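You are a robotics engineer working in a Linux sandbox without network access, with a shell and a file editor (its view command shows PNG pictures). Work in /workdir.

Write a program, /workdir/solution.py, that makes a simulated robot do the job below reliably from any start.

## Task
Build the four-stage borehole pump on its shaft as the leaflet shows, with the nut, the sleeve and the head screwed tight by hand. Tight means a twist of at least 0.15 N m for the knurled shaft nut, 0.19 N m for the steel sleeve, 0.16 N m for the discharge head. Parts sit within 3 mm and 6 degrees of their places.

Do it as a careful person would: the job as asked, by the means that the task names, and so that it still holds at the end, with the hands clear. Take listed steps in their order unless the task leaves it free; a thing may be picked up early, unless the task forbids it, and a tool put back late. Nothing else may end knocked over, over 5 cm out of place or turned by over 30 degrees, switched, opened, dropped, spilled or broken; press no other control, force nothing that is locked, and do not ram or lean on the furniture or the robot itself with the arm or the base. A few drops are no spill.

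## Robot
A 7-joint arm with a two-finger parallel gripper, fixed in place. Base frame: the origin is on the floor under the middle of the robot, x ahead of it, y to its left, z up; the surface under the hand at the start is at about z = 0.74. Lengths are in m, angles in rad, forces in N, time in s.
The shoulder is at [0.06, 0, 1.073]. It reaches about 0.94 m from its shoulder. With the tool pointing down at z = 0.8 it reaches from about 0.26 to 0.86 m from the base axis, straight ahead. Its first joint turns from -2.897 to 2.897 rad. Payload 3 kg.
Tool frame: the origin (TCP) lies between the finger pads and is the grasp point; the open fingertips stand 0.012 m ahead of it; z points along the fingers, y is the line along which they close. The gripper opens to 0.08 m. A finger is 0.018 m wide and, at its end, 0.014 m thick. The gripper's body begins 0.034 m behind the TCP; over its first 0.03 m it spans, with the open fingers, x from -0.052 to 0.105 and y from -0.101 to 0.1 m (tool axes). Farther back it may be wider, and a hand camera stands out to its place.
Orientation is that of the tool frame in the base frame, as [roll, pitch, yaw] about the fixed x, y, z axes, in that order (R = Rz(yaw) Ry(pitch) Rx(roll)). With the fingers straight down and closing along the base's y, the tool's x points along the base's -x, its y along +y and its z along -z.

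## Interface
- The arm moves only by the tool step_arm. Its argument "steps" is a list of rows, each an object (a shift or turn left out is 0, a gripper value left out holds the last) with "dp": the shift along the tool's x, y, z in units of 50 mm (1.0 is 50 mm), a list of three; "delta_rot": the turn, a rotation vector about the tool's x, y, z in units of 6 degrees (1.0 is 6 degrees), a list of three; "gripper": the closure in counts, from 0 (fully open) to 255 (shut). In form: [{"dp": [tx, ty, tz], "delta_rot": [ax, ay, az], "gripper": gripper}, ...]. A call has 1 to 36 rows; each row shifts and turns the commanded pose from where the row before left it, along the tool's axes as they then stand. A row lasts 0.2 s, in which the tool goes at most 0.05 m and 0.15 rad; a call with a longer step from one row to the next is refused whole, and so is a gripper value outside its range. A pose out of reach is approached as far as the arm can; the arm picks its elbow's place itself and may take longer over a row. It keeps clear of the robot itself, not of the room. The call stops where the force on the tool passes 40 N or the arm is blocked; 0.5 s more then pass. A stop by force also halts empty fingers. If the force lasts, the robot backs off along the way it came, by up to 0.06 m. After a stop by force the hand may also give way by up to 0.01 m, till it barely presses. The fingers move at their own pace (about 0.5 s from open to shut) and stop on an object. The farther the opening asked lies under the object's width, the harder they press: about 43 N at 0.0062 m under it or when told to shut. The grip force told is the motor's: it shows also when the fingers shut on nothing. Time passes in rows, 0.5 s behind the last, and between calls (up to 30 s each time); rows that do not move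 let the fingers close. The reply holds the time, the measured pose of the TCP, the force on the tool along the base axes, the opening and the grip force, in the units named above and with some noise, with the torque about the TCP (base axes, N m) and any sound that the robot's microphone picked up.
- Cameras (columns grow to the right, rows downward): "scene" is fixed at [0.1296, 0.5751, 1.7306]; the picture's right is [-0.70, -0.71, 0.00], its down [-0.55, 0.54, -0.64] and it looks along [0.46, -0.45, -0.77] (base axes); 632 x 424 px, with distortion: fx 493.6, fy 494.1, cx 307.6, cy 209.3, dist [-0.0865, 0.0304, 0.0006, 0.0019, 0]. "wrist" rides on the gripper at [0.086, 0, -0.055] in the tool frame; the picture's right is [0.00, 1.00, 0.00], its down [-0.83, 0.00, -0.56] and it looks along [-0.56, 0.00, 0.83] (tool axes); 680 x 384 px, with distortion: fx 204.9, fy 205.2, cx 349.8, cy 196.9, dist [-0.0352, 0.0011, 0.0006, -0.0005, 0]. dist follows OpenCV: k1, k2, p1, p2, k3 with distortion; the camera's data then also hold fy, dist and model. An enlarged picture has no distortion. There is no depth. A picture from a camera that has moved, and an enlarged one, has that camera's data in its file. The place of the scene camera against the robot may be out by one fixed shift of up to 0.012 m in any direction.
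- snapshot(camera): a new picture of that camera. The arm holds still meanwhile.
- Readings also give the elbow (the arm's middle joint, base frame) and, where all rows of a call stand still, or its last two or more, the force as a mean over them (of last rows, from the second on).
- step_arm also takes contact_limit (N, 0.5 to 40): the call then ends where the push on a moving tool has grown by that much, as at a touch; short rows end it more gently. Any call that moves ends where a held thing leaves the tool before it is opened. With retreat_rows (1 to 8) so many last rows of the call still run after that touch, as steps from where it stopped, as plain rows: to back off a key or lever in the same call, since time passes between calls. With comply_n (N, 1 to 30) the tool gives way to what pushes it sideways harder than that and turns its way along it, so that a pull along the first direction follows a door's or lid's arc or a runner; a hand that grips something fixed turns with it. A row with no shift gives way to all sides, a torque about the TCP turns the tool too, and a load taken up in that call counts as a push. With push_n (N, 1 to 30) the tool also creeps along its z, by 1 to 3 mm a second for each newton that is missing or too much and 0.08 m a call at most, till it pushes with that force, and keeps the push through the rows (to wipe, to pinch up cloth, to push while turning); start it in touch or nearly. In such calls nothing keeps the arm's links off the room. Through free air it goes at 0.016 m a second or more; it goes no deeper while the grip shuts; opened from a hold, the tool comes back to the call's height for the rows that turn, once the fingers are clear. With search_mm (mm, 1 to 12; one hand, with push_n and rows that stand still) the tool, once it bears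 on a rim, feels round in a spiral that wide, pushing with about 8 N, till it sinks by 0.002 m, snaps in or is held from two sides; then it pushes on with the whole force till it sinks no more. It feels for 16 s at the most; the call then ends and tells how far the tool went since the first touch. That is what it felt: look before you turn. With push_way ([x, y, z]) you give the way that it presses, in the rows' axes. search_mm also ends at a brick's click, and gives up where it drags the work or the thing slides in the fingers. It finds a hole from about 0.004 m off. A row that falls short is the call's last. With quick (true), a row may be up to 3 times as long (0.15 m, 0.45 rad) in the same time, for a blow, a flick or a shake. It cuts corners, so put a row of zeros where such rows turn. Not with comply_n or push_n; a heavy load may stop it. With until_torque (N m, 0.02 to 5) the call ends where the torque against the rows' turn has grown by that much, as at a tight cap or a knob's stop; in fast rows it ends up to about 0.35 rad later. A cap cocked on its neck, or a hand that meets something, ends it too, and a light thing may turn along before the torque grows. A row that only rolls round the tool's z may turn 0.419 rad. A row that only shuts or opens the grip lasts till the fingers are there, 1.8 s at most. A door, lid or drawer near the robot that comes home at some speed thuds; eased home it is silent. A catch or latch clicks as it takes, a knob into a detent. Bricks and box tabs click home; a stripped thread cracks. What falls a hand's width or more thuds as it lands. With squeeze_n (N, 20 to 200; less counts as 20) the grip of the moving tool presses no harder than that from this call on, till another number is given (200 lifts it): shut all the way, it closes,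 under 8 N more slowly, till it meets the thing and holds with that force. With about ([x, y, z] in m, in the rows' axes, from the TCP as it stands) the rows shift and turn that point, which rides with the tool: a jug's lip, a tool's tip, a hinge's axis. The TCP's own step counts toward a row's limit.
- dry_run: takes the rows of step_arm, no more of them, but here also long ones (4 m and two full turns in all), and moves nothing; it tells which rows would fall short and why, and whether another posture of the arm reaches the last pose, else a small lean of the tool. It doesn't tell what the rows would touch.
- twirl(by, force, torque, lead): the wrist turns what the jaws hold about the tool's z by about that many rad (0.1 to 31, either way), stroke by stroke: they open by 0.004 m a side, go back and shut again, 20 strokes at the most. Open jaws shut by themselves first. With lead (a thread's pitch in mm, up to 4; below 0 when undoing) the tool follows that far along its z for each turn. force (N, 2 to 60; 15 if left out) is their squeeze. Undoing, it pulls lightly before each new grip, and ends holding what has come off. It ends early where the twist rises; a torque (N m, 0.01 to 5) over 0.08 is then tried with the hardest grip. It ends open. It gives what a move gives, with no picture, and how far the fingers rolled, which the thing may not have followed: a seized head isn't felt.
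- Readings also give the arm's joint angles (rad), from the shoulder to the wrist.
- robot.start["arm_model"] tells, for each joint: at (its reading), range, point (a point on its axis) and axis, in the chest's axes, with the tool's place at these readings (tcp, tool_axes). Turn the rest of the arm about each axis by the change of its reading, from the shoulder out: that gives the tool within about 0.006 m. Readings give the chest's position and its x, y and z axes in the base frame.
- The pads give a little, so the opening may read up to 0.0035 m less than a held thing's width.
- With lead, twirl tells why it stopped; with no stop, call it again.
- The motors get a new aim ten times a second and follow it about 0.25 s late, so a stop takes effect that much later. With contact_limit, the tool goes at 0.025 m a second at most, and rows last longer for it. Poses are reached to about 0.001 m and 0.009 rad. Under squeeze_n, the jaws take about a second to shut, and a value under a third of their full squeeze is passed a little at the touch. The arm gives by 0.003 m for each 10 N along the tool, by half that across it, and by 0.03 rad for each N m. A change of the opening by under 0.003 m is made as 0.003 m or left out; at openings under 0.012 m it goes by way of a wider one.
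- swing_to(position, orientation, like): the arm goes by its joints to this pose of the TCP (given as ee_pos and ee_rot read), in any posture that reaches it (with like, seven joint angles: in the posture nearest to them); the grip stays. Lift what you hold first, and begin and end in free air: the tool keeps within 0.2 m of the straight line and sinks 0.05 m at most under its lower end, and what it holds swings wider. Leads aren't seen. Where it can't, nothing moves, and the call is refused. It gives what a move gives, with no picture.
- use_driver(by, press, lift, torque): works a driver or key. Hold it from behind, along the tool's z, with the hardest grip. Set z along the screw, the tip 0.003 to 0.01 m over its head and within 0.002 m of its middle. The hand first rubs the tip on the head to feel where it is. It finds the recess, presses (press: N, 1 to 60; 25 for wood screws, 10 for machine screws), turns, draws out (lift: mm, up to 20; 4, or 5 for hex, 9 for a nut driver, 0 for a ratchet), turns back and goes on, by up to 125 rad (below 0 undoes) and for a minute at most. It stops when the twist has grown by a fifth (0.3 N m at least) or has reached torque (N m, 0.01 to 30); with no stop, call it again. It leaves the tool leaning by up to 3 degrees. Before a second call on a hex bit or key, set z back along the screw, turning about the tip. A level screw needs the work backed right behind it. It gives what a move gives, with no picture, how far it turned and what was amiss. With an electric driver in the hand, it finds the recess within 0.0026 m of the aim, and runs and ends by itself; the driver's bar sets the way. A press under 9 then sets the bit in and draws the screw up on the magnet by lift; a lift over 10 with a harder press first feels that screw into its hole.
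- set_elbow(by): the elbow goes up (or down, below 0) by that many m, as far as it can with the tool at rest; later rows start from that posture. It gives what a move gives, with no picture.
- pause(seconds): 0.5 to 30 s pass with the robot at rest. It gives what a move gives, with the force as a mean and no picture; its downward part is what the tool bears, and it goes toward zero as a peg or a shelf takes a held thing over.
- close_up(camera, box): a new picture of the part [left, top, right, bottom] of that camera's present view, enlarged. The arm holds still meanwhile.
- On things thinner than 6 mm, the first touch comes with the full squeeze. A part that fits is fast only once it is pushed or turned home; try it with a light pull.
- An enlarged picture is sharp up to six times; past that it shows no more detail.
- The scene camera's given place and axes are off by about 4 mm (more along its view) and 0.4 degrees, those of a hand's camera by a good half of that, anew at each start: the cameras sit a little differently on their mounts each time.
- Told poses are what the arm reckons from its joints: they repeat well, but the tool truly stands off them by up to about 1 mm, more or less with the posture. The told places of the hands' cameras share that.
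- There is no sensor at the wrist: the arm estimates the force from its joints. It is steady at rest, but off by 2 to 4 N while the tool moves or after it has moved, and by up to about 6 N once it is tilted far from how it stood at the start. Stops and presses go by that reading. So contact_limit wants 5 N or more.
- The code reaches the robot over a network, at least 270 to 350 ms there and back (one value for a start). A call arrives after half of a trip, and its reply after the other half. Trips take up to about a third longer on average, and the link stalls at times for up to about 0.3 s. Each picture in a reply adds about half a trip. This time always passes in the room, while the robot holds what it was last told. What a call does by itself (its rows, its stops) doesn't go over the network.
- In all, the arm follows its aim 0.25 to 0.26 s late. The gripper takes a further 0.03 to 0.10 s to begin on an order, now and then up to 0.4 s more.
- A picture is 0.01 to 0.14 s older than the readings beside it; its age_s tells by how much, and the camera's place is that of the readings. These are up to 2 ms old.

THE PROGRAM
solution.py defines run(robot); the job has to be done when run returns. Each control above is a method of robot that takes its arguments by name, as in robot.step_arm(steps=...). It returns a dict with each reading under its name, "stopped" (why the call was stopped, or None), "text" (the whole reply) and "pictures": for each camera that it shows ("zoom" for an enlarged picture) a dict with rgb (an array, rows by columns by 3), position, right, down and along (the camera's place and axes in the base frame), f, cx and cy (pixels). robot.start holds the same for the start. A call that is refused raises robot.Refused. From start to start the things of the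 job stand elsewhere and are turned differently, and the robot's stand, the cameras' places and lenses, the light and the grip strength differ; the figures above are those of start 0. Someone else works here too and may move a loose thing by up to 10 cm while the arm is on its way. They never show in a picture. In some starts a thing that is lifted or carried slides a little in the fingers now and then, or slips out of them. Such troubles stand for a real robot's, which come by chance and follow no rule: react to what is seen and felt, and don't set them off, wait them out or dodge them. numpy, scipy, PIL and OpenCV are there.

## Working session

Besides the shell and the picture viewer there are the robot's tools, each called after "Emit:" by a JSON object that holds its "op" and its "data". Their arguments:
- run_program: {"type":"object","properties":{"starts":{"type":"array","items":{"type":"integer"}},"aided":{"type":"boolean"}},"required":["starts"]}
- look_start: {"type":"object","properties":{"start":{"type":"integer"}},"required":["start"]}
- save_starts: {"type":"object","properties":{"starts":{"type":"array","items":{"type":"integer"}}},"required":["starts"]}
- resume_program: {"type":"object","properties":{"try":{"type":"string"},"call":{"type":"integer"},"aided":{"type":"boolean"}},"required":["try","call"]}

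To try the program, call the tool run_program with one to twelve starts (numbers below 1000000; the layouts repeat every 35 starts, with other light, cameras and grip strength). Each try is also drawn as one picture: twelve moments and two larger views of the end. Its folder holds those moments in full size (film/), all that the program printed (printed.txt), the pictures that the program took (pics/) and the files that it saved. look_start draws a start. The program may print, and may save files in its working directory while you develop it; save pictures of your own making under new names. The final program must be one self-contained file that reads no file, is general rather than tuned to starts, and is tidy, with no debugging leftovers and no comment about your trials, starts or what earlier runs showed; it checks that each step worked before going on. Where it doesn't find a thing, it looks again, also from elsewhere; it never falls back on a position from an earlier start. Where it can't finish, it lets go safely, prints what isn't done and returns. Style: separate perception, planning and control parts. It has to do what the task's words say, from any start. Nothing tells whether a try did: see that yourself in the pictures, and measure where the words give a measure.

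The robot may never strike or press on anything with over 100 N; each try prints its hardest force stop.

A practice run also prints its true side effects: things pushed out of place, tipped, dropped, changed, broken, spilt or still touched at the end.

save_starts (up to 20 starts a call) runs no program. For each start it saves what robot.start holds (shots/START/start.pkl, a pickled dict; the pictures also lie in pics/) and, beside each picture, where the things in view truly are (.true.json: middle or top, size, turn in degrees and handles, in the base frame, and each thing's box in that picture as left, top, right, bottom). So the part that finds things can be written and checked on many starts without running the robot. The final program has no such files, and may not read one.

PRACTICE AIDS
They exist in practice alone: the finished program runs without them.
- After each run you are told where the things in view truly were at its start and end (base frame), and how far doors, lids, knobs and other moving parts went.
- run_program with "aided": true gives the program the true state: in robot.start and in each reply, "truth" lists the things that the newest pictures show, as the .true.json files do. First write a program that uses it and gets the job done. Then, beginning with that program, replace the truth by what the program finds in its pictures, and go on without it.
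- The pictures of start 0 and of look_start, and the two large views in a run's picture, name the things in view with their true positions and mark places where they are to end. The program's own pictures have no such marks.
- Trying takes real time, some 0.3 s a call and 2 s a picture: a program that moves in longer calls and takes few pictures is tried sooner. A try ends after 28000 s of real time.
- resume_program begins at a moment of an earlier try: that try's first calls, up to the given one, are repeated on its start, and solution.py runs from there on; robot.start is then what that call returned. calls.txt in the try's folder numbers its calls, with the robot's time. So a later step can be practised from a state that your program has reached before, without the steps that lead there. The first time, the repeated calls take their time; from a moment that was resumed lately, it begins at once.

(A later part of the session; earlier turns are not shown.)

```bash
cd /workdir; sed -n 1720,2123p solution.py
```

```text
            for unconfirmed in nearby:
                self.bench.forget(unconfirmed)
        if found:
            found = self.right_way_round(found)
            self.bench.forget(thing)
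            self.bench.note(found)
        return found

    def identify(self, thing):
        shape = thing.kind.shape
        view = self.arm.close_up(thing.centre, max(shape.radius, shape.height / 2) + 0.022)
        others = [k for k in LOOK_ALIKES if k is not thing.kind] if thing.kind in LOOK_ALIKES else []
        return recognise(view, thing, [thing.kind] + others, 0.022)

    def either_end(self, kind):
        return kind.even and kind not in self.tops

    def right_way_round(self, thing):
        """Gives a part whose ends look alike the ends that it is known to have, else the handy ones."""
        kind, axis = thing.kind, thing.pose.R[:, 2]
        if kind in self.tops and abs(axis @ self.tops[kind]) < 0.5:
            del self.tops[kind]
        return thing.turned_over() if kind.even and axis @ self.tops.get(kind, UP) < 0 else thing

    def note_top(self, load):
        """Remembers where a part's top end, if it is known, points as it leaves the fingers."""
        if load.kind in self.tops:
            self.tops[load.kind] = (self.arm.pose @ load.pose).R[:, 2]

    # ---- handling a part ----

    def pick(self, thing):
        """Takes a thing from the bench; tells whether it is held upright and straight."""
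        kind, shape = thing.kind, thing.kind.shape
        grasps, trial = itertools.tee(
            untried_first(plan_grasps(self.bench, thing, self.arm.roll, self.either_end(kind)), self.blocked))
        index = self.first_in_reach(grasp.tool for grasp in trial)
        if index is None:
            raise Trouble(f"there is no way to grasp the {kind.name}")
        grasp = next(itertools.islice(grasps, index, None))
        self.go(backed_off(grasp.tool), opening=grasp.opening, elbow_up=arm_room(self.bench, grasp.tool) < 0.04)
        view = self.arm.close_up(thing.centre, max(shape.radius, shape.height / 2) + 0.012)
        pose, quality = locate_near(view, thing, 0.006)
        if quality < GOOD_FIT:
            raise Trouble(f"the {kind.name} is no longer where it was")
        tool = follow_part(grasp, thing.pose, pose)
        thing.pose = pose
        if not self.arm.feel(tool, limit=8):
            self.blocked.append(tool)
            raise Trouble(f"the hand touched something on its way to the {kind.name}")
        if not self.arm.grip(thing, grasp.width):
            self.arm.release()
            raise Trouble(f"the fingers missed the {kind.name}")
        self.bench.forget(thing)
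        return grasp.straight

    def measure_load(self):
        """Measures how the held part really sits between the fingers; tells whether that worked."""
        arm, shape = self.arm, self.arm.load.kind.shape
        thing = arm.load.moved(arm.pose)
        view = arm.close_up(thing.centre, max(shape.radius, shape.height / 2) + 0.016)
        pose, quality = locate_in_hand(view, arm.pose, thing)
        found = arm.pose.inverse() @ pose
        if quality > 0.45:
            arm.load = Thing(thing.kind, found)
        return quality > 0.45

    def set_down(self):
        """Puts the held part on a free place, as nearly upright as it can, and lets go of it."""
        arm, kind = self.arm, self.arm.load.kind
        for _ in range(2):
            tools, trial = itertools.tee(
                plan_set_down(self.bench, arm.load, self.either_end(kind), arm.load.moved(arm.pose).centre, arm.roll))
            index = self.first_in_reach(trial)
            if index is None:
                raise Trouble(f"there is no place to put the {kind.name} down")
            tool = next(itertools.islice(tools, index, None))
            self.go(tool.shifted(0.025 * UP))
            before = arm.load
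            self.measure_load()
            if np.abs(arm.load.outline() - before.outline()).max() < 0.003:
                break
        arm.feel(tool.shifted(-0.001 * UP), limit=8)
        thing = arm.load.moved(arm.pose)
        self.note_top(arm.load)
        arm.release()
        arm.move(backed_off(arm.pose), pace=0.4)
        lean = kind.comes_to_rest(lean_of(thing.pose.R))
        thing.pose = resting_at(kind.shape, thing.centre, heading(thing.pose.R[:, 2]), lean)
        self.bench.note(thing)
        return thing

    def move_aside(self, thing):
        """Takes a thing to a free place, if it is still there."""
        thing = self.examine(thing)
        if thing:
            self.pick(thing)
            self.set_down()

    def rake_in(self, thing):
        """Draws a thing that the fingers cannot get at nearer, with the end of the sleeve."""
        arm = self.arm
        held = Thing(SLEEVE, Pose(SLEEVE.grip_height * UP, DOWN))
        if thing.kind is SLEEVE or not self.candidates(SLEEVE) or not plan_raking(self.bench, held, thing, 0.0):
            self.bench.forget(thing)
            raise Trouble(f"the {thing.kind.name} lies out of reach")
        self.fetch(SLEEVE)
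        for _ in range(2):
            self.measure_load()
            pulls = plan_raking(self.bench, arm.load, thing, arm.roll)
            index = self.first_in_reach(start for start, _ in pulls)
            if index is None:
                raise Trouble(f"the sleeve does not reach the {thing.kind.name}")
            start, end = pulls[index]
            self.go(start.shifted(0.025 * UP))
        if arm.feel(start, limit=8):
            arm.feel(end)
        self.bench.note(thing.moved(Pose((arm.pose.p - start.p) * [0.8, 0.8, 0])))
        self.bench.forget(thing)
        self.set_down()

    def make_room_for(self, thing):
        """Moves a neighbour that keeps the hand from a thing, or else the thing itself."""
        for neighbour in things_in_the_way(self.bench, thing):
            if can_grasp(self.bench, neighbour):
                return self.move_aside(neighbour)
        self.rake_in(thing)

    def fetch(self, kind):
        """Gets a part of this kind into the hand, upright and straight."""
        thing = None
        for _ in range(8):
            thing = self.sight(kind, first=thing)
            if not can_grasp(self.bench, thing):
                self.make_room_for(thing)
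            elif self.pick(thing):
                return
            else:
                thing = self.set_down()
        raise Trouble(f"the {kind.name} could not be stood upright")

    def bring_in(self):
        """Moves the parts that the pump will hide by their turn, while they can still be reached."""
        for thing in list(self.bench.things):
            later = [index for index, step in enumerate(STEPS) if step.kind is thing.kind and index > self.done]
            if later:
                grown_up = self.bench.with_only([thing], max(step.top for step in STEPS[:later[-1]]))
                if not can_grasp(grown_up, thing, tight_ones=False) and can_grasp(self.bench, thing):
                    self.move_aside(thing)

    # ---- working on the pump ----

    def mount(self, step):
        """Guides the held part onto the pump and lets go of it."""
        arm, kind = self.arm, step.kind
        above = max(self.bench.stack_top, SHAFT_TOP) + 0.012
        axis = plan_mounting(self.axis.at_height(above), arm.load, arm.roll)
        self.unchecked = True
        for _ in range(4):
            self.go(axis @ arm.load.pose.inverse())
            if not self.measure_load() or lean_of(DOWN @ arm.load.pose.R) > 8 * DEG:
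                raise Trouble(f"the {kind.name} sits askew in the fingers")
            tool = axis @ arm.load.pose.inverse()
            drop = tool.p[2] - above
            arm.settle(tool.shifted(-0.008 * UP))
            gate = tool.at_height(over_bench(step.gate + 1.5) + drop)
            if arm.feel(gate):
                arm.settle(gate)
                arm.feel(tool.at_height(max(over_bench(step.home - 0.5) + drop, PALM_CLEAR_Z)), limit=12)
            if arm.pose.p[2] - drop < over_bench(step.caught):
                return arm.release()
            arm.feel(tool, limit=15)
        raise Trouble(f"the {kind.name} does not go onto the pump")

    def look_on_pump(self, step, highest):
        """The pose of the step's part on the pump, its foot at most so high; None if not there."""
        shape, home, highest = step.kind.shape, over_bench(step.home), over_bench(highest)
        height = max(highest + shape.height, SHAFT_TOP, self.bench.stack_top) + 0.04
        near = gap(self.arm.pose.p, self.axis.p) < 0.02
        self.go(tool_over(self.axis.p, height, self.arm.easy_roll), height if near else max(height, TRAVEL_Z))
        view = self.arm.close_up(self.axis.at_height((home + highest) / 2 + 0.7 * shape.height).p,
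                                 shape.radius + 0.02 + 0.3 * (highest - home))
        pose, quality = locate_on_pump(view, step.kind, self.axis, step.slack * MM, home - 0.003, highest)
        if step.kind is BOWL and step.over_home(pose) < 10:
            _, uncovered = locate_on_pump(view, IMPELLER, self.axis, 0, home - 0.002, home + 0.004)
            quality *= quality > uncovered
        return pose if quality > GOOD_FIT else None

    def inspect(self, step, anywhere=False):
        """Looks for the step's part about its place, and higher up where it may have stuck."""
        heights = [step.home + step.thread + 6, max(step.gate, 166) + 2]
        for highest in heights[::-1] if anywhere else heights:
            pose = self.look_on_pump(step, highest)
            if pose is not None:
                return pose
        return None

    def take_position(self, kind, pose):
        """Brings the open fingers round a part on the pump, in line with the shaft."""
        tool = tool_over(self.axis.p, pose.p[2] + kind.grip_height, self.arm.easy_roll)
        self.go(tool.shifted(0.025 * UP), tool.p[2] + 0.025, opening=kind.width + 0.016)
        self.arm.feel(tool, limit=8)
        self.arm.settle(tool, tolerance=0.0006)

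    def screw_tight(self, step, pose):
        """Turns a part till it is seen to be home and felt to be tight. Tells whether it came
        tight, or only spins in its place. Twice the twist that counts as tight is asked for
        at first, and less where the fingers slip before they get there."""
        margins, stalled = [2.0, 1.25, 1.05], False
        for _ in range(9):
            self.take_position(step.kind, pose)
            left = max(step.over_home(pose), 0)
            is_down = left < 1.5 or stalled
            tight = self.arm.twirl(by=min(5 + 10 * left / step.pitch, 31), force=40 if is_down else 15,
                                   torque=margins[0] * step.twist, lead=step.pitch)
            pose = self.inspect(step)
            if pose is None:
                raise Trouble(f"the {step.kind.name} is no longer on the pump")
            if tight and step.over_home(pose) < 1.8:
                return True
            stalled = step.over_home(pose) > left - 0.7
            if is_down and stalled:
                del margins[0]
            if not margins:
                break
        if step.over_home(pose) > 1.8:
            self.to_undo = [step]
            raise Trouble(f"the {step.kind.name} does not go down its thread")
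        return False

    def lift_off(self, kind, pose, width):
        """Shuts the fingers on a part on the pump and draws it up; tells whether it came."""
        arm = self.arm
        if not arm.grip(self.right_way_round(Thing(kind, pose)), width):
            arm.release()
            raise Trouble(f"the fingers missed the {kind.name} on the pump")
        start, rise = arm.pose, max(self.bench.stack_top, SHAFT_TOP) + 0.012 - pose.p[2]
        is_loose = arm.feel(start.shifted(0.008 * UP), limit=15, pace=0.02)
        if is_loose and any(arm.feel(start.shifted(rise * UP), limit=15) for _ in range(3)):
            return True
        arm.feel(start)
        arm.release()
        return False

    def take_off(self, step, pose):
        """Gets a part off the pump into the hand, unscrewing it where that is needed."""
        kind, arm = step.kind, self.arm
        for attempt in range(6):
            self.take_position(kind, pose)
            is_free = step is not SLEEVE_STEP and attempt == 0 or step.over_home(pose) > step.thread - 0.8
            if step.thread and (not is_free or attempt % 2):
                arm.twirl(by=-12, force=25, torque=6 * step.twist, lead=-step.pitch)
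                is_free = arm.opening < kind.width + 0.002
                pose = pose.at_height(arm.pose.p[2] - kind.grip_height)
            if (is_free or not step.thread) and self.lift_off(kind, pose, kind.width):
                return
            pose = self.inspect(step)
            if pose is None:
                break
        raise Trouble(f"the {kind.name} does not come off the pump")

    def take_off_sideways(self, kind, pose):
        """Takes a part to the bench that sits too low on the shaft to be reached from above."""
        upright = self.axis.at_height(pose.p[2])
        tools = side_grasps(self.bench, Thing(kind, upright), self.arm.roll)
        index = self.first_in_reach(tools)
        if index is None:
            raise Trouble(f"the {kind.name} is stuck where the fingers cannot reach it")
        self.go(backed_off(tools[index]), opening=kind.width + 0.022, elbow_up=True)
        if not self.arm.feel(tools[index], limit=8):
            raise Trouble(f"the hand touched something on its way to the {kind.name}")
        if not self.lift_off(kind, upright, kind.width):
            raise Trouble(f"the {kind.name} does not come off the pump")
        self.set_down()

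    def clear_top(self, step):
        """Feels for a part that has lodged on the pump too much askew to be recognised, and
        takes it to the bench."""
        arm, kind = self.arm, step.kind
        tool = tool_over(self.axis.p, over_bench(step.gate - 3) + kind.grip_height, arm.easy_roll)
        self.go(tool.shifted(0.035 * UP), tool.p[2] + 0.035, opening=min(kind.width + 0.03, 0.08))
        arm.feel(tool, limit=8)
        if not arm.meets_something(0.6 * kind.width):
            arm.release()
        elif self.lift_off(kind, self.axis.at_height(arm.pose.p[2] - kind.grip_height), arm.opening):
            self.set_down()

    def undo(self, step):
        """Takes the step's part off the pump again and puts it on the bench."""
        pose = self.inspect(step, anywhere=True)
        if pose is not None:
            self.take_off(step, pose)
            self.set_down()

    def turn_over(self, step):
        """The step's part finds no thread: the part whose ends look alike is upside down. It has
        to come off again, with what is on it."""
        culprit = SLEEVE_STEP if step is HEAD_STEP else step
        self.tops[culprit.kind] = -UP
        self.to_undo = STEPS[STEPS.index(culprit):self.done + 1][::-1]
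        self.done = STEPS.index(culprit)
        raise Trouble(f"no thread is found; the {culprit.kind.name} has to be turned over")

    def is_in_place(self, step):
        pose = self.inspect(step)
        return pose is not None and step.is_placed(pose, self.axis)

    def loose_parts_stand(self):
        """Checks the loose parts that are on the pump by now, and goes back to one that is not."""
        for index, step in enumerate(STEPS[:self.done]):
            if step.loose and not self.is_in_place(step):
                self.done = index
                return False
        return True

    def complete(self, step):
        """Does one step of the leaflet, or what is left of it, and checks it."""
        pose = self.inspect(step, anywhere=True) if self.unchecked else None
        if self.unchecked and pose is None:
            self.clear_top(step)
            if step in (VALVE_STEP, SLEEVE_STEP) and not self.loose_parts_stand():
                return
        self.unchecked = pose is not None
        if pose is None or not step.is_placed(pose, self.axis):
            if pose is None:
                self.fetch(step.kind)
            elif pose.p[2] + step.kind.grip_height < PALM_CLEAR_Z:
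                self.take_off_sideways(step.kind, pose)
                self.fetch(step.kind)
            else:
                self.take_off(step, pose)
            self.mount(step)
            pose = self.inspect(step)
            if pose is None or not step.is_placed(pose, self.axis):
                raise Trouble(f"the {step.kind.name} is not in its place")
            if step in (NUT_STEP, HEAD_STEP) and step.over_home(pose) < step.thread / 2:
                self.turn_over(step)
        if step is SLEEVE_STEP and not self.is_in_place(VALVE_STEP):
            self.to_undo, self.done = [SLEEVE_STEP], STEPS.index(SEAT_STEP)
            raise Trouble("the check valve has left its seat")
        if step.thread and not self.screw_tight(step, pose):
            if step in (NUT_STEP, HEAD_STEP):
                self.turn_over(step)
            raise Trouble(f"the {step.kind.name} does not come tight")
        self.bench.stack_top = max(self.bench.stack_top, step.top)
        self.done += 1

    def empty_hand(self):
        """After a trouble: puts down what the fingers still hold, or looks where it has fallen."""
        load = self.arm.load
        if self.arm.still_holds():
            self.set_down()
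        elif load:
            self.note_top(load)
            self.survey()

    def assemble(self):
        """Works through the steps. After a trouble, the step is taken up again from what is seen."""
        troubles, reached = 0, self.done
        while self.done < len(STEPS):
            try:
                self.empty_hand()
                if self.to_undo:
                    self.undo(self.to_undo[0])
                    del self.to_undo[0]
                else:
                    if troubles == 0:
                        self.bring_in()
                    self.complete(STEPS[self.done])
                self.unchecked = self.done < reached
            except Trouble as trouble:
                print(f"Step {self.done + 1}: {trouble}.")
                troubles += 1
                if troubles == TRIES_PER_STEP:
                    raise
            if self.done > reached:
                troubles, reached = 0, self.done

    def withdraw(self):
        """Lets go of anything that is still held, on the bench, and lifts the hand clear."""
        arm = self.arm
        if arm.still_holds():
            try:
                self.set_down()
            except Trouble:
                arm.feel(arm.pose.at_height(TABLE_Z), limit=8)
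                arm.release()
        self.go(arm.pose.at_height(max(arm.pose.p[2], 1.08)))


def run(robot):
    builder = Builder(robot)
    try:
        builder.find_pump()
        builder.survey()
        builder.assemble()
        print("The pump is built.")
    except Trouble as trouble:
        left = ", ".join(step.kind.name for step in STEPS[builder.done:])
        print(f"Stopped because {trouble}. Not done: {left}.")
    try:
        builder.withdraw()
    except Trouble as trouble:
        print(f"The hand could not be withdrawn: {trouble}.")
```

```bash
cd /workdir; cat dev/build.py; python3 - <<'E'
import re,ast
s=open('solution.py').read()
t=re.sub(r'\n{4,}', '\n\n\n', s)
t=re.sub(r'(?<=[^\n=])\n(# ={20,}\n# [^\n]*\n# ={20,}\n)', r'\n\n\n\1', t)
assert ast.dump(ast.parse(s))==ast.dump(ast.parse(t))
open('solution.py','w').write(t)
E
diff dev/final_58.py solution.py; cp solution.py dev/final_60.py; grep -n "open(\|pickle\|truth\|dbg\|import " solution.py
```

```text
# build.py final | dev [run step [experiment.py]]
import sys,glob,base64,zlib,pickle
src=''.join(open(f).read() for f in sorted(glob.glob('/workdir/dev/src/*.py')))
if sys.argv[1]=='final':
    src=''.join(l for l in src.splitlines(True) if not l.rstrip().endswith('#dbg'))
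else:
    src+=open('/workdir/dev/dbg.py').read()
    if len(sys.argv)>2:
        d=glob.glob('/workdir/runs/%03d_start%s'%(int(sys.argv[2].split(':')[0]),(sys.argv[2].split(':')+['*'])[1]))[0]; f=(glob.glob(d+'/state%02d.pkl'%int(sys.argv[3]))+glob.glob(d+'/state%03d.pkl'%int(sys.argv[3])))[0]
        b=open(f,'rb').read(); print(d,'call',pickle.loads(b)['call'])
        src+='STATE=%r\nFIRST=%d\n'%(base64.b64encode(zlib.compress(b)),int(sys.argv[3]))
        if len(sys.argv)>4: src+=open(sys.argv[4]).read()
    else: src+='STATE=None\n'
compile(src,'solution.py','exec'); open('/workdir/solution.py','w').write(src)
311a312,313
> 
> 
451,452d452
< 
< 
10:import copy
11:import itertools
12:from dataclasses import dataclass, field
14:import cv2
15:import numpy as np
16:from scipy.ndimage import maximum_filter1d
17:from scipy.spatial.transform import Rotation
```

Emit:
{"op": "run_program", "data": {"starts": [20,21,22,23,24,25,26,27,28,29]}}

```text
start 20: the program ran to its end; ended at 515 s after 481 calls; force stops 0; side effects: none; picture: runs/060_start20/film.png
truly, at the start (base frame, m): stage impeller middle [0.561, 0.053, 0.751], turned 78.0 degrees; diffuser bowl middle [0.619, -0.214, 0.751], turned 137.0 degrees; stage impeller middle [0.752, 0.122, 0.751], turned 101.0 degrees; diffuser bowl middle [0.52, -0.374, 0.751], turned -149.0 degrees; stage impeller middle [0.38, 0.031, 0.751], turned -29.0 degrees; diffuser bowl middle [0.502, -0.154, 0.751], turned -27.0 degrees; stage impeller middle [0.774, -0.053, 0.751], turned -89.0 degrees; diffuser bowl middle [0.478, -0.026, 0.751], turned -172.0 degrees; shaft bush middle [0.576, 0.131, 0.746], turned 162.0 degrees; valve seat middle [0.583, 0.286, 0.758], turned 157.0 degrees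; check valve middle [0.63, 0.125, 0.752], turned 162.0 degrees; knurled shaft nut middle [0.791, 0.03, 0.746], turned -5.0 degrees; steel sleeve middle [0.667, -0.41, 0.768], turned -84.0 degrees; discharge head middle [0.788, -0.15, 0.759], turned 65.0 degrees
truly, at the end (base frame, m): diffuser bowl middle [0.605, -0.051, 0.848], turned 158.0 degrees; diffuser bowl middle [0.52, -0.374, 0.751], turned -149.0 degrees; stage impeller middle [0.327, 0.037, 0.751], turned -30.0 degrees; diffuser bowl middle [0.605, -0.049, 0.826], turned -17.0 degrees; diffuser bowl middle [0.605, -0.05, 0.804], turned -172.0 degrees; shaft bush middle [0.576, 0.131, 0.746], turned 162.0 degrees; valve seat middle [0.583, 0.286, 0.758], turned 157.0 degrees; check valve middle [0.63, 0.125, 0.752], turned 162.0 degrees; knurled shaft nut middle [0.791, 0.03, 0.746], turned -5.0 degrees; steel sleeve middle [0.667, -0.41, 0.768], turned -84.0 degrees; discharge head middle [0.788, -0.15, 0.759], turned 65.0 degrees
Step 7: the stage impeller is no longer where it was.
Step 7: the arm did not get where it was sent.
Step 7: there is no way to grasp the stage impeller.
Step 7: there is no way to grasp the stage impeller.
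Step 7: there is no way to grasp the stage impeller.
Step 7: there is no way to grasp the stage impeller.
Step 7: there is no way to grasp the stage impeller.
Step 7: there is no way to grasp the stage impeller.
Step 7: the arm did not get where it was sent.
Step 7: there is no way to grasp the stage impeller.
Step 7: there is no way to grasp the stage impeller.
Step 7: there is no way to grasp the stage impeller.
Stopped because there is no way to grasp the stage impeller. Not done: stage impeller, diffuser bowl, shaft bush, shaft nut, valve seat, check valve, steel sleeve, discharge head.

start 21: the program ran to its end; ended at 1073 s after 449 calls; force stops 0; side effects: none; picture: runs/060_start21/film.png
truly, at the start (base frame, m): stage impeller middle [0.588, 0.086, 0.751], turned -36.0 degrees; diffuser bowl middle [0.462, -0.094, 0.751], turned -156.0 degrees; stage impeller middle [0.727, 0.07, 0.751], turned -169.0 degrees; diffuser bowl middle [0.462, -0.266, 0.751], turned 95.0 degrees; stage impeller middle [0.634, -0.154, 0.751], turned -175.0 degrees; diffuser bowl middle [0.437, 0.042, 0.751], turned -8.0 degrees; stage impeller middle [0.68, 0.251, 0.751], turned 10.0 degrees; diffuser bowl middle [0.631, -0.233, 0.751], turned 5.0 degrees; shaft bush middle [0.567, 0.363, 0.746], turned -180.0 degrees; valve seat middle [0.51, 0.281, 0.758], turned -15.0 degrees; check valve middle [0.433, 0.195, 0.752], turned 50.0 degrees; knurled shaft nut middle [0.698, -0.169, 0.746], turned -4.0 degrees; steel sleeve middle [0.72, -0.398, 0.768], turned 142.0 degrees; discharge head middle [0.765, -0.165, 0.759], turned 64.0 degrees
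truly, at the end (base frame, m): valve seat middle [0.605, -0.05, 0.899], turned -56.0 degrees; check valve middle [0.605, -0.05, 0.925], turned 19.0 degrees; steel sleeve middle [0.605, -0.05, 0.856], turned -93.0 degrees; discharge head middle [0.605, -0.05, 0.939], turned 70.0 degrees; leaflet middle [0.94, -0.047, 0.873], turned -89.0 degrees
Step 3: the stage impeller slipped in the fingers.
The pump is built.

start 22: the program ran to its end; ended at 1543 s after 589 calls; force stops 0; side effects: none; picture: runs/060_start22/film.png
truly, at the start (base frame, m): stage impeller middle [0.587, 0.268, 0.751], turned -29.0 degrees; diffuser bowl middle [0.654, -0.015, 0.751], turned -106.0 degrees; stage impeller middle [0.446, 0.265, 0.751], turned 53.0 degrees; diffuser bowl middle [0.516, 0.091, 0.751], turned -145.0 degrees; stage impeller middle [0.783, 0.326, 0.751], turned -143.0 degrees; diffuser bowl middle [0.553, -0.099, 0.751], turned -174.0 degrees; stage impeller middle [0.719, 0.212, 0.751], turned 10.0 degrees; diffuser bowl middle [0.615, -0.201, 0.751], turned -171.0 degrees; shaft bush middle [0.742, -0.172, 0.746], turned 164.0 degrees; valve seat middle [0.826, 0.239, 0.758], turned -8.0 degrees; check valve middle [0.475, 0.196, 0.752], turned -159.0 degrees; knurled shaft nut middle [0.716, -0.004, 0.746], turned 107.0 degrees; steel sleeve middle [0.771, -0.301, 0.768], turned 4.0 degrees; discharge head middle [0.796, -0.062, 0.759], turned -10.0 degrees
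truly, at the end (base frame, m): valve seat middle [0.655, 0.1, 0.899], turned -15.0 degrees; check valve middle [0.655, 0.1, 0.925], turned 176.0 degrees; steel sleeve middle [0.655, 0.1, 0.856], turned -76.0 degrees; discharge head middle [0.655, 0.1, 0.939], turned 9.0 degrees; leaflet middle [1.016, 0.182, 0.873], turned -81.0 degrees
Step 1: the stage impeller is no longer where it was.
Step 13: no thread is found; the steel sleeve has to be turned over.
The pump is built.

start 23: the program ran to its end; ended at 1612 s after 622 calls; force stops 0; side effects: none; picture: runs/060_start23/film.png
truly, at the start (base frame, m): stage impeller middle [0.384, 0.081, 0.751], turned -39.0 degrees; diffuser bowl middle [0.654, 0.254, 0.751], turned -21.0 degrees; stage impeller middle [0.386, 0.211, 0.751], turned -101.0 degrees; diffuser bowl middle [0.606, -0.203, 0.751], turned -100.0 degrees; stage impeller middle [0.534, 0.136, 0.751], turned -62.0 degrees; diffuser bowl middle [0.56, -0.122, 0.751], turned -164.0 degrees; stage impeller middle [0.732, 0.358, 0.751], turned -74.0 degrees; diffuser bowl middle [0.706, -0.242, 0.751], turned -46.0 degrees; shaft bush middle [0.526, -0.038, 0.746], turned -173.0 degrees; valve seat middle [0.849, 0.254, 0.758], turned 178.0 degrees; check valve middle [0.633, 0.173, 0.752], turned -73.0 degrees; knurled shaft nut middle [0.702, 0.153, 0.746], turned 155.0 degrees; steel sleeve middle [0.428, -0.202, 0.768], turned -94.0 degrees; discharge head middle [0.648, -0.095, 0.759], turned 30.0 degrees
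truly, at the end (base frame, m): valve seat middle [0.605, 0.049, 0.899], turned 175.0 degrees; check valve middle [0.605, 0.049, 0.925], turned -82.0 degrees; steel sleeve middle [0.605, 0.05, 0.856], turned 5.0 degrees; discharge head middle [0.605, 0.05, 0.939], turned 39.0 degrees; leaflet middle [0.972, -0.013, 0.873], turned -83.0 degrees
Step 13: no thread is found; the steel sleeve has to be turned over.
Step 13: the arm did not get where it was sent.
Step 13: the arm did not get where it was sent.
Step 13: the arm did not get where it was sent.
Step 13: the arm did not get where it was sent.
The pump is built.

start 24: the program ran to its end; ended at 1659 s after 637 calls; force stops 0; side effects: none; picture: runs/060_start24/film.png
truly, at the start (base frame, m): stage impeller middle [0.506, 0.372, 0.751], turned 55.0 degrees; diffuser bowl middle [0.491, 0.193, 0.751], turned 175.0 degrees; stage impeller middle [0.422, 0.686, 0.751], turned -47.0 degrees; diffuser bowl middle [0.858, 0.277, 0.751], turned -73.0 degrees; stage impeller middle [0.526, 0.585, 0.751], turned -66.0 degrees; diffuser bowl middle [0.627, 0.38, 0.751], turned 173.0 degrees; stage impeller middle [0.35, 0.541, 0.751], turned 48.0 degrees; diffuser bowl middle [0.423, 0.353, 0.751], turned -69.0 degrees; shaft bush middle [0.687, 0.454, 0.746], turned 108.0 degrees; valve seat middle [0.353, 0.738, 0.758], turned -73.0 degrees; check valve middle [0.604, 0.556, 0.752], turned 70.0 degrees; knurled shaft nut middle [0.67, 0.597, 0.746], turned 174.0 degrees; steel sleeve middle [0.692, 0.242, 0.768], turned 131.0 degrees; discharge head middle [0.735, 0.342, 0.759], turned 31.0 degrees
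truly, at the end (base frame, m): valve seat middle [0.533, 0.463, 0.899], turned -103.0 degrees; check valve middle [0.533, 0.463, 0.925], turned 53.0 degrees; steel sleeve middle [0.534, 0.463, 0.856], turned -173.0 degrees; discharge head middle [0.534, 0.463, 0.939], turned 45.0 degrees; leaflet middle [0.804, 0.672, 0.873], turned -47.0 degrees
Step 13: no thread is found; the steel sleeve has to be turned over.
The pump is built.

start 25: the program ran to its end; ended at 1177 s after 509 calls; force stops 0; side effects: none; picture: runs/060_start25/film.png
truly, at the start (base frame, m): stage impeller middle [0.017, 0.549, 0.751], turned -90.0 degrees; diffuser bowl middle [0.447, 0.503, 0.751], turned -85.0 degrees; stage impeller middle [-0.045, 0.709, 0.751], turned 60.0 degrees; diffuser bowl middle [0.326, 0.421, 0.751], turned 57.0 degrees; stage impeller middle [0.252, 0.525, 0.751], turned 33.0 degrees; diffuser bowl middle [-0.105, 0.575, 0.751], turned 49.0 degrees; stage impeller middle [0.259, 0.752, 0.751], turned -134.0 degrees; diffuser bowl middle [0.189, 0.454, 0.751], turned 82.0 degrees; shaft bush middle [0.373, 0.63, 0.746], turned -17.0 degrees; valve seat middle [0.055, 0.766, 0.758], turned -120.0 degrees; check valve middle [-0.192, 0.6, 0.752], turned -35.0 degrees; knurled shaft nut middle [0.103, 0.692, 0.746], turned -79.0 degrees; steel sleeve middle [0.391, 0.742, 0.768], turned -39.0 degrees; discharge head middle [0.252, 0.649, 0.759], turned -167.0 degrees
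truly, at the end (base frame, m): valve seat middle [0.15, 0.606, 0.899], turned -130.0 degrees; check valve middle [0.151, 0.605, 0.925], turned -65.0 degrees; steel sleeve middle [0.15, 0.605, 0.856], turned -161.0 degrees; discharge head middle [0.15, 0.605, 0.939], turned -177.0 degrees; leaflet middle [0.195, 0.964, 0.873], turned 7.0 degrees
Step 13: the steel sleeve slipped in the fingers.
Step 13: the robot refused a call (it found no way there; nothing moved).
The pump is built.

start 26: the program ran to its end; ended at 2103 s after 880 calls; force stops 0; side effects: none; picture: runs/060_start26/film.png
truly, at the start (base frame, m): stage impeller middle [0.391, 0.652, 0.751], turned -128.0 degrees; diffuser bowl middle [0.405, 0.327, 0.751], turned -87.0 degrees; stage impeller middle [0.513, 0.753, 0.751], turned -144.0 degrees; diffuser bowl middle [0.528, 0.227, 0.751], turned -83.0 degrees; stage impeller middle [0.46, 0.678, 0.751], turned -52.0 degrees; diffuser bowl middle [0.535, 0.609, 0.751], turned -15.0 degrees; stage impeller middle [0.608, 0.535, 0.751], turned 60.0 degrees; diffuser bowl middle [0.737, 0.42, 0.751], turned 57.0 degrees; shaft bush middle [0.573, 0.376, 0.746], turned 127.0 degrees; valve seat middle [0.43, 0.778, 0.758], turned 89.0 degrees; check valve middle [0.565, 0.694, 0.752], turned -1.0 degrees; knurled shaft nut middle [0.442, 0.585, 0.746], turned -71.0 degrees; steel sleeve middle [0.829, 0.201, 0.768], turned -34.0 degrees; discharge head middle [0.665, 0.377, 0.759], turned -123.0 degrees
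truly, at the end (base frame, m): valve seat middle [0.534, 0.464, 0.899], turned 82.0 degrees; check valve middle [0.534, 0.464, 0.925], turned -41.0 degrees; steel sleeve middle [0.534, 0.463, 0.856], turned -159.0 degrees; discharge head middle [0.534, 0.463, 0.939], turned -135.0 degrees; leaflet middle [0.779, 0.685, 0.873], turned -45.0 degrees
Step 2: the diffuser bowl is no longer where it was.
Step 6: the diffuser bowl slipped in the fingers.
Step 7: the stage impeller slipped in the fingers.
Step 8: the diffuser bowl slipped in the fingers.
Step 13: the steel sleeve slipped in the fingers.
Step 13: the steel sleeve slipped in the fingers.
Step 13: no thread is found; the steel sleeve has to be turned over.
Step 13: the steel sleeve slipped in the fingers.
The pump is built.

start 27: the program ran to its end; ended at 1083 s after 432 calls; force stops 0; side effects: none; picture: runs/060_start27/film.png
truly, at the start (base frame, m): stage impeller middle [0.515, 0.307, 0.751], turned -31.0 degrees; diffuser bowl middle [0.496, -0.145, 0.751], turned 2.0 degrees; stage impeller middle [0.556, 0.144, 0.751], turned -160.0 degrees; diffuser bowl middle [0.649, -0.165, 0.751], turned 96.0 degrees; stage impeller middle [0.798, 0.088, 0.751], turned 104.0 degrees; diffuser bowl middle [0.486, -0.356, 0.751], turned -128.0 degrees; stage impeller middle [0.463, 0.114, 0.751], turned 174.0 degrees; diffuser bowl middle [0.687, 0.05, 0.751], turned -67.0 degrees; shaft bush middle [0.674, 0.307, 0.746], turned -173.0 degrees; valve seat middle [0.648, 0.15, 0.758], turned 71.0 degrees; check valve middle [0.767, 0.182, 0.752], turned -8.0 degrees; knurled shaft nut middle [0.707, -0.114, 0.746], turned -157.0 degrees; steel sleeve middle [0.73, -0.36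, 0.768], turned 73.0 degrees; discharge head middle [0.802, -0.165, 0.759], turned 171.0 degrees
truly, at the end (base frame, m): valve seat middle [0.605, -0.05, 0.899], turned 62.0 degrees; check valve middle [0.605, -0.049, 0.925], turned -28.0 degrees; steel sleeve middle [0.605, -0.05, 0.856], turned -94.0 degrees; discharge head middle [0.605, -0.05, 0.939], turned 180.0 degrees; leaflet middle [0.966, 0.028, 0.873], turned -91.0 degrees
The pump is built.

start 28: the program ran to its end; ended at 1481 s after 590 calls; force stops 1, the hardest at 40 N; side effects: none; picture: runs/060_start28/film.png
truly, at the start (base frame, m): stage impeller middle [0.571, 0.564, 0.751], turned -78.0 degrees; diffuser bowl middle [0.5, 0.249, 0.751], turned -12.0 degrees; stage impeller middle [0.398, 0.443, 0.751], turned 58.0 degrees; diffuser bowl middle [0.64, 0.219, 0.751], turned 104.0 degrees; stage impeller middle [0.452, 0.618, 0.751], turned -59.0 degrees; diffuser bowl middle [0.815, 0.224, 0.751], turned 87.0 degrees; stage impeller middle [0.409, 0.554, 0.751], turned -149.0 degrees; diffuser bowl middle [0.909, 0.163, 0.751], turned -165.0 degrees; shaft bush middle [0.453, 0.394, 0.746], turned 36.0 degrees; valve seat middle [0.599, 0.477, 0.758], turned 126.0 degrees; check valve middle [0.446, 0.32, 0.752], turned -64.0 degrees; knurled shaft nut middle [0.489, 0.437, 0.746], turned -72.0 degrees; steel sleeve middle [0.743, 0.079, 0.768], turned 19.0 degrees; discharge head middle [0.73, 0.319, 0.759], turned -97.0 degrees
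truly, at the end (base frame, m): valve seat middle [0.569, 0.357, 0.899], turned 121.0 degrees; check valve middle [0.569, 0.358, 0.925], turned -69.0 degrees; steel sleeve middle [0.569, 0.357, 0.856], turned 170.0 degrees; discharge head middle [0.569, 0.357, 0.939], turned -87.0 degrees; leaflet middle [0.788, 0.633, 0.873], turned -40.0 degrees
Step 13: no thread is found; the steel sleeve has to be turned over.
The pump is built.

start 29: the program ran to its end; ended at 1823 s after 791 calls; force stops 0; side effects: none; picture: runs/060_start29/film.png
truly, at the start (base frame, m): stage impeller middle [0.532, 0.092, 0.751], turned 113.0 degrees; diffuser bowl middle [0.502, -0.097, 0.751], turned -50.0 degrees; stage impeller middle [0.815, -0.008, 0.751], turned 124.0 degrees; diffuser bowl middle [0.613, -0.18, 0.751], turned -64.0 degrees; stage impeller middle [0.738, 0.238, 0.751], turned -32.0 degrees; diffuser bowl middle [0.523, 0.0, 0.751], turned 48.0 degrees; stage impeller middle [0.741, 0.031, 0.751], turned -138.0 degrees; diffuser bowl middle [0.718, -0.351, 0.751], turned -123.0 degrees; shaft bush middle [0.607, 0.05, 0.746], turned -118.0 degrees; valve seat middle [0.684, 0.164, 0.758], turned 83.0 degrees; check valve middle [0.847, 0.188, 0.752], turned 81.0 degrees; knurled shaft nut middle [0.753, -0.057, 0.746], turned -31.0 degrees; steel sleeve middle [0.51, -0.267, 0.768], turned 70.0 degrees; discharge head middle [0.778, -0.207, 0.759], turned 113.0 degrees
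truly, at the end (base frame, m): valve seat middle [0.655, -0.05, 0.899], turned 73.0 degrees; check valve middle [0.655, -0.051, 0.925], turned 75.0 degrees; steel sleeve middle [0.655, -0.05, 0.856], turned 10.0 degrees; discharge head middle [0.655, -0.05, 0.939], turned 111.0 degrees; leaflet middle [1.009, 0.047, 0.873], turned -83.0 degrees
Step 4: the diffuser bowl is not in its place.
Step 10: the shaft nut slipped in the fingers.
Step 10: the shaft nut slipped in the fingers.
Step 10: no thread is found; the shaft nut has to be turned over.
Step 10: the shaft nut slipped in the fingers.
Step 13: no thread is found; the steel sleeve has to be turned over.
The pump is built.
```

View /workdir/runs/060_start20/film.png

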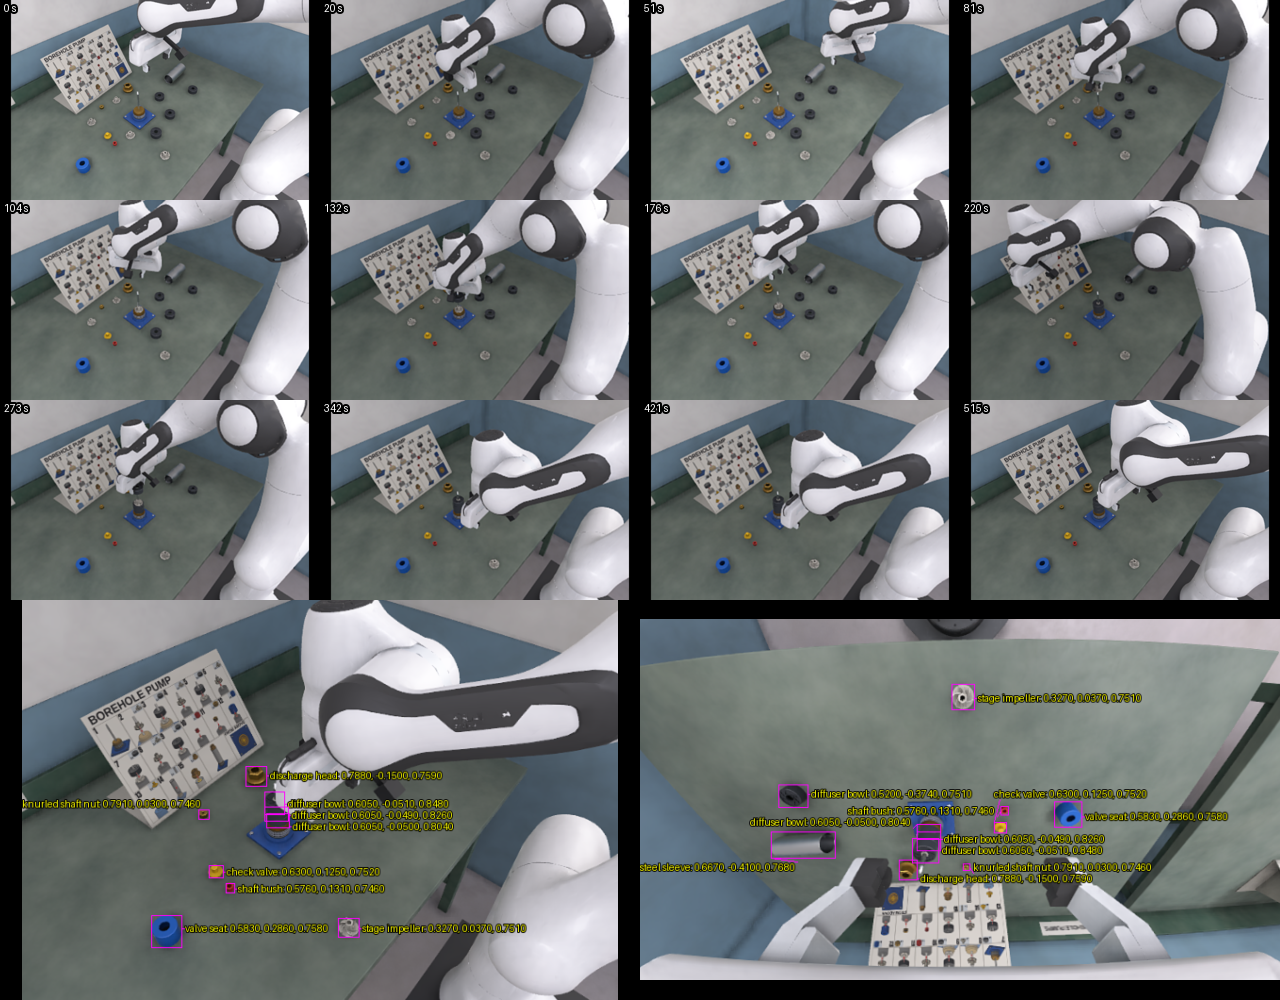

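```bash
cd /workdir
ls runs/060_start20 | head; wc -l runs/060_start20/calls.txt; sed -n 165,260p runs/060_start20/calls.txt | cut -c1-220; cat dev/dbg.py; cat dev/lib.py
```

```text
calls.txt
film
film.png
pics
printed.txt
solution.py
481 runs/060_start20/calls.txt
165 284.6 s step_arm
166 287.0 s step_arm
167 287.4 s close_up
168 291.0 s dry_run
169 292.8 s step_arm
170 295.0 s step_arm
171 295.4 s close_up
172 298.2 s step_arm
173 298.6 s close_up
174 307.2 s snapshot
175 310.0 s step_arm
176 310.4 s close_up
177 314.4 s dry_run
178 316.1 s step_arm
179 318.9 s step_arm
180 320.8 s step_arm
181 322.6 s step_arm
182 324.8 s step_arm
183 327.9 s swing_to
184 330.2 s step_arm
185 330.6 s close_up
186 334.8 s dry_run
187 335.1 s dry_run
188 335.6 s dry_run
189 336.1 s dry_run
190 336.6 s dry_run
191 337.1 s dry_run
192 337.5 s dry_run
193 338.0 s dry_run
194 338.4 s dry_run
195 338.8 s dry_run
196 339.2 s dry_run
197 339.6 s dry_run
198 340.0 s dry_run
199 340.5 s dry_run
200 340.9 s dry_run
201 341.3 s dry_run
202 341.8 s dry_run
203 342.3 s dry_run
204 342.7 s dry_run
205 343.1 s dry_run
206 343.6 s dry_run
207 344.0 s dry_run
208 344.6 s dry_run
209 345.0 s dry_run
210 345.4 s dry_run
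211 345.7 s dry_run
212 346.2 s dry_run
213 346.6 s dry_run
214 347.0 s dry_run
215 347.4 s dry_run
216 348.5 s step_arm
217 348.9 s close_up
218 353.1 s dry_run
219 353.6 s dry_run
220 354.1 s dry_run
221 354.6 s dry_run
222 355.1 s dry_run
223 355.6 s dry_run
224 356.1 s dry_run
225 356.6 s dry_run
226 357.0 s dry_run
227 357.4 s dry_run
228 357.9 s dry_run
229 358.3 s dry_run
230 358.7 s dry_run
231 359.1 s dry_run
232 359.6 s dry_run
233 360.1 s dry_run
234 360.6 s dry_run
235 361.0 s dry_run
236 361.5 s dry_run
237 361.9 s dry_run
238 362.4 s dry_run
239 362.8 s dry_run
240 363.4 s dry_run
241 363.7 s dry_run
242 364.1 s dry_run
243 364.5 s dry_run
244 364.9 s dry_run
245 365.3 s dry_run
246 365.7 s dry_run
247 366.1 s dry_run
248 367.2 s step_arm
249 367.6 s close_up
250 371.6 s dry_run
251 372.1 s dry_run
252 372.4 s dry_run
253 372.9 s dry_run
254 373.3 s dry_run
255 373.9 s dry_run
256 374.2 s dry_run
257 374.7 s dry_run
258 375.1 s dry_run
259 375.5 s dry_run
260 375.8 s dry_run


import pickle, traceback
np.set_printoptions(precision=4, suppress=True, linewidth=200)
CALLS = [0, 0.0, 0]; GUARD = [0, 0]
_survey = Builder.survey
def _counted_survey(self, *a, **k):
    GUARD[1] += 1; return _survey(self, *a, **k)
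Builder.survey = _counted_survey
def log(*a):
    print("[%d %.0f p%d]" % tuple(CALLS), *[np.round(x, 2 if np.abs(x).max() > 1.3 else 4) if isinstance(x, (np.ndarray, np.floating)) else x for x in a])
class Counted:
    def __init__(s, r): s._r = r; s.start = r.start; s.Refused = r.Refused
    def __getattr__(s, n):
        def f(**k):
            CALLS[0] += 1
            if GUARD[1] > 4 + GUARD[0]: raise RuntimeError("guard")
            r = getattr(s._r, n)(**k)
            CALLS[1] = r.get("time_s", CALLS[1]); CALLS[2] += len(r.get("pictures") or ())
            return r
        return f
def checkpoint(b, number):
    if number != getattr(b, '_last', None): GUARD[0] = GUARD[1]
    b._last = number
    B = b.bench; pp = lambda p: p and (p.p, p.R)
    pickle.dump(dict(mount=b.arm.mount, axis=pp(b.axis), stand=pp(B.stand), leaflet=pp(B.leaflet), top=B.top, stack=B.stack_top, middle=B.middle,
                     things=[(t.kind.name, pp(t.pose)) for t in B.things], call=CALLS[0], done=b.done, tops={k.name: v for k, v in b.tops.items()}, undo=[STEPS.index(x) for x in b.to_undo]), open("state%03d.pkl" % CALLS[0], "wb"))
    log("STEP", number, STEPS[number].kind.name if number < len(STEPS) else "", b.arm.reply["joint angles"])
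def restore(b, d):
    K = {s.kind.name: s.kind for s in STEPS}
    b.arm.mount = d["mount"]; b.axis = Pose(*d["axis"]); b.bench = B = Bench(Pose(*d["stand"]), d["leaflet"] and Pose(*d["leaflet"]))
    b.done = d.get("done", FIRST); b.tops = {K[n]: v for n, v in d.get("tops", {}).items()}; b.to_undo = [STEPS[i] for i in d.get("undo", [])]; B.top = d["top"]; B.stack_top = d["stack"]; B.middle = d["middle"]; B.things = [Thing(K[n], Pose(*p)) for n, p in d["things"]]
_run = run
def run(robot):
    try:
        if STATE:
            import base64, zlib
            d = pickle.loads(zlib.decompress(base64.b64decode(STATE))); CALLS[0] = d["call"]
            b = Builder(Counted(robot)); restore(b, d)
            if "experiment" in globals(): experiment(b)
            else:
                b.assemble()
                b.arm.move(b.arm.pose.at_height(1.08))
        else: _run(Counted(robot))
    except Exception:
        print(traceback.format_exc()[-1200:])
    print("END", CALLS, " " * 2000)
import sys,glob,json,os,pickle
sys.path.insert(0,'/workdir/dev')
for _f in sorted(glob.glob('/workdir/dev/src/*.py')): exec(compile(open(_f).read(),_f,'exec'))
from cam import load
def log(*a): pass
np.set_printoptions(precision=4,suppress=True,linewidth=160)
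def rundir(run): return glob.glob(f'/workdir/runs/{run:03d}_*')[0]
def pic(run,n): return load(glob.glob(f'{rundir(run)}/pics/{n:03d}_*.png')[0])
def overlay(v,items,sc=1.0):
    im=cv2.resize(v.rgb,None,fx=sc,fy=sc,interpolation=cv2.INTER_CUBIC)
    for shape,pose in items:
        X,T=edges_in_view(v,shape,pose)
        for p in (v.project(pose.apply(X))+.5)*sc-.5: cv2.circle(im,(int(p[0]*16),int(p[1]*16)),12,(0,255,0),-1,cv2.LINE_AA,4)
    return im
def tile(ims,cols,out='/tmp/a.png',sc=1):
    if sc!=1: ims=[cv2.resize(i,None,fx=sc,fy=sc,interpolation=cv2.INTER_AREA) for i in ims]
    h=max(i.shape[0] for i in ims); w=max(i.shape[1] for i in ims); M=np.zeros((-(-len(ims)//cols)*h,cols*w,3),np.uint8)
    for k,i in enumerate(ims): M[k//cols*h:k//cols*h+i.shape[0],k%cols*w:k%cols*w+i.shape[1]]=i
    cv2.imwrite(out,M[...,::-1])
def peaks(views,pose,rs,zs,sides=0,k=10,shape=None,centres=[(0,0)],turn=0):
    from scipy.ndimage import maximum_filter
    M=np.zeros((len(zs),len(rs)))
    a=(np.arange(72)+.5)/72*2*np.pi; nm=(np.floor(a*sides/(2*np.pi))+.5)*2*np.pi/sides if sides else a
    U=np.c_[np.cos(a+turn),np.sin(a+turn),0*a]/np.cos(a-nm)[:,None]; T=np.c_[-np.sin(nm+turn),np.cos(nm+turn),0*a]@pose.R.T
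    for c in centres:
      X=pose.apply((rs[None,:,None,None]*U+zs[:,None,None,None]*UP+[*c,0])*MM)
      for v in views: M+=np.sqrt(v.contrast(v.project(X),v.normals(X,T),.7)).mean(-1)/len(views)/len(centres)
    I=np.argwhere(M==maximum_filter(M,5)); I=sorted(I,key=lambda i:-M[tuple(i)])[:k]
    return [(round(float(rs[j]),1),round(float(zs[i]),1),round(float(M[i,j]),2)) for i,j in I]
KN={'stage impeller':'impeller','diffuser bowl':'bowl','shaft bush':'bush','valve seat':'seat','check valve':'valve','knurled shaft nut':'nut','steel sleeve':'sleeve','discharge head':'head'}
def truth(s):
    T={}
    for c in('scene','wrist'):
        d=json.load(open(f'/workdir/shots/{s}/pics/000_{c}.true.json'))
        for t in d['things']: T[(t['name'],tuple(t['centre']))]=t
    return list(T.values())
def start(s): return pickle.load(open(f'/workdir/shots/{s}/start.pkl','rb'))
KK=dict(impeller=IMPELLER,bowl=BOWL,bush=BUSH,seat=SEAT,valve=VALVE,nut=NUT,sleeve=SLEEVE,head=HEAD)
COL=dict(bench=(40,70,40),grey=(120,120,120),red=(255,0,0),blue=(0,0,255),brass=(180,120,0),yellow=(255,255,0),dark=(120,0,120),pale=(255,255,255),steel=(0,200,200))
def show(p):
    im=np.zeros(p.in_view.shape+(3,),np.uint8); im[p.masks['open']]=60
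    for k,c in COL.items(): im[p.masks[k]]=c
    return im
def start_views(s):
    st=start(s); tool=Pose(np.array(st['ee_pos']),Rotation.from_euler('xyz',st['ee_rot']).as_matrix())
    return View(st['pictures']['scene']),View(st['pictures']['wrist'],screen=hand_screen(tool,.08))
def P(run,s,k):
    fs=[f for f in sorted(glob.glob(f'/workdir/runs/{run:03d}_start{s}/pics/*.png'),key=lambda f:int(os.path.basename(f).split('_')[0])) if not os.path.basename(f).startswith('000')]
    return load(fs[k-1])
def ST(run,s):
    return pickle.load(open(sorted(glob.glob(f'/workdir/runs/{run:03d}_start{s}/state*.pkl'))[0],'rb'))
def V(run,s,k,opening=None):
    p=P(run,s,k); v=View(p,ST(run,s)['mount'])
    return v
def toolof(v):
    T=Pose(WRIST_CAMERA,np.array([[0,1,0],[-.8290,0,-.5592],[-.5592,0,.8290]]).T)
    return v.told@T.inverse()
import re
def events(run,s,what,kind):
    out=[];cur=''
    for l in open(f'/workdir/runs/{run:03d}_start{s}/printed.txt'):
        m=re.search(r'STEP \d+ (\w+ \w+)',l)
        if m: cur=m[1]
        m=re.search(r'p(\d+)\]   '+what,l)
        if m and cur==kind.name: out.append((int(m[1]),l.strip()))
    return out
def centre_at(v,z):
    d=v.pose.R@np.r_[(v.size/2-v.centre)/v.focal,1]; return v.pose.p+d*(z-v.pose.p[2])/d[2]
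RUNS=[(26,1),(26,2),(32,1),(32,3),(32,4),(32,5)]
def bench_of(run,s,which=-1):
    fs=sorted(glob.glob(f'/workdir/runs/{run:03d}_start{s}/state*.pkl'),key=lambda f:int(re.findall(r'state(\d+)',f)[0]))
    d=pickle.load(open(fs[which],'rb')); K={x.kind.name:x.kind for x in STEPS}
    B=Bench(Pose(*d['stand']),d['leaflet'] and Pose(*d['leaflet'])); B.top=d['top']; B.stack_top=d['stack']; B.middle=d['middle']; B.things=[Thing(K[n],Pose(*p)) for n,p in d['things']]
    return B
def fk(q):
    M=start(0)['arm_model']; T=Pose(np.array([0,0,1.073])); pts=[];ax=[]
    for a,p,n,v in zip(M['at'],M['point'],M['axis'],q):
        p=np.array(p);n=unit(np.array(n)); pts.append(T.apply(p)); ax.append(T.R@n)
        T=T@Pose(p,rot(n*(v-a)))@Pose(-p)
    return np.array(pts),np.array(ax),T@Pose(np.array(M['tcp']),np.array(M['tool_axes']).T)
```

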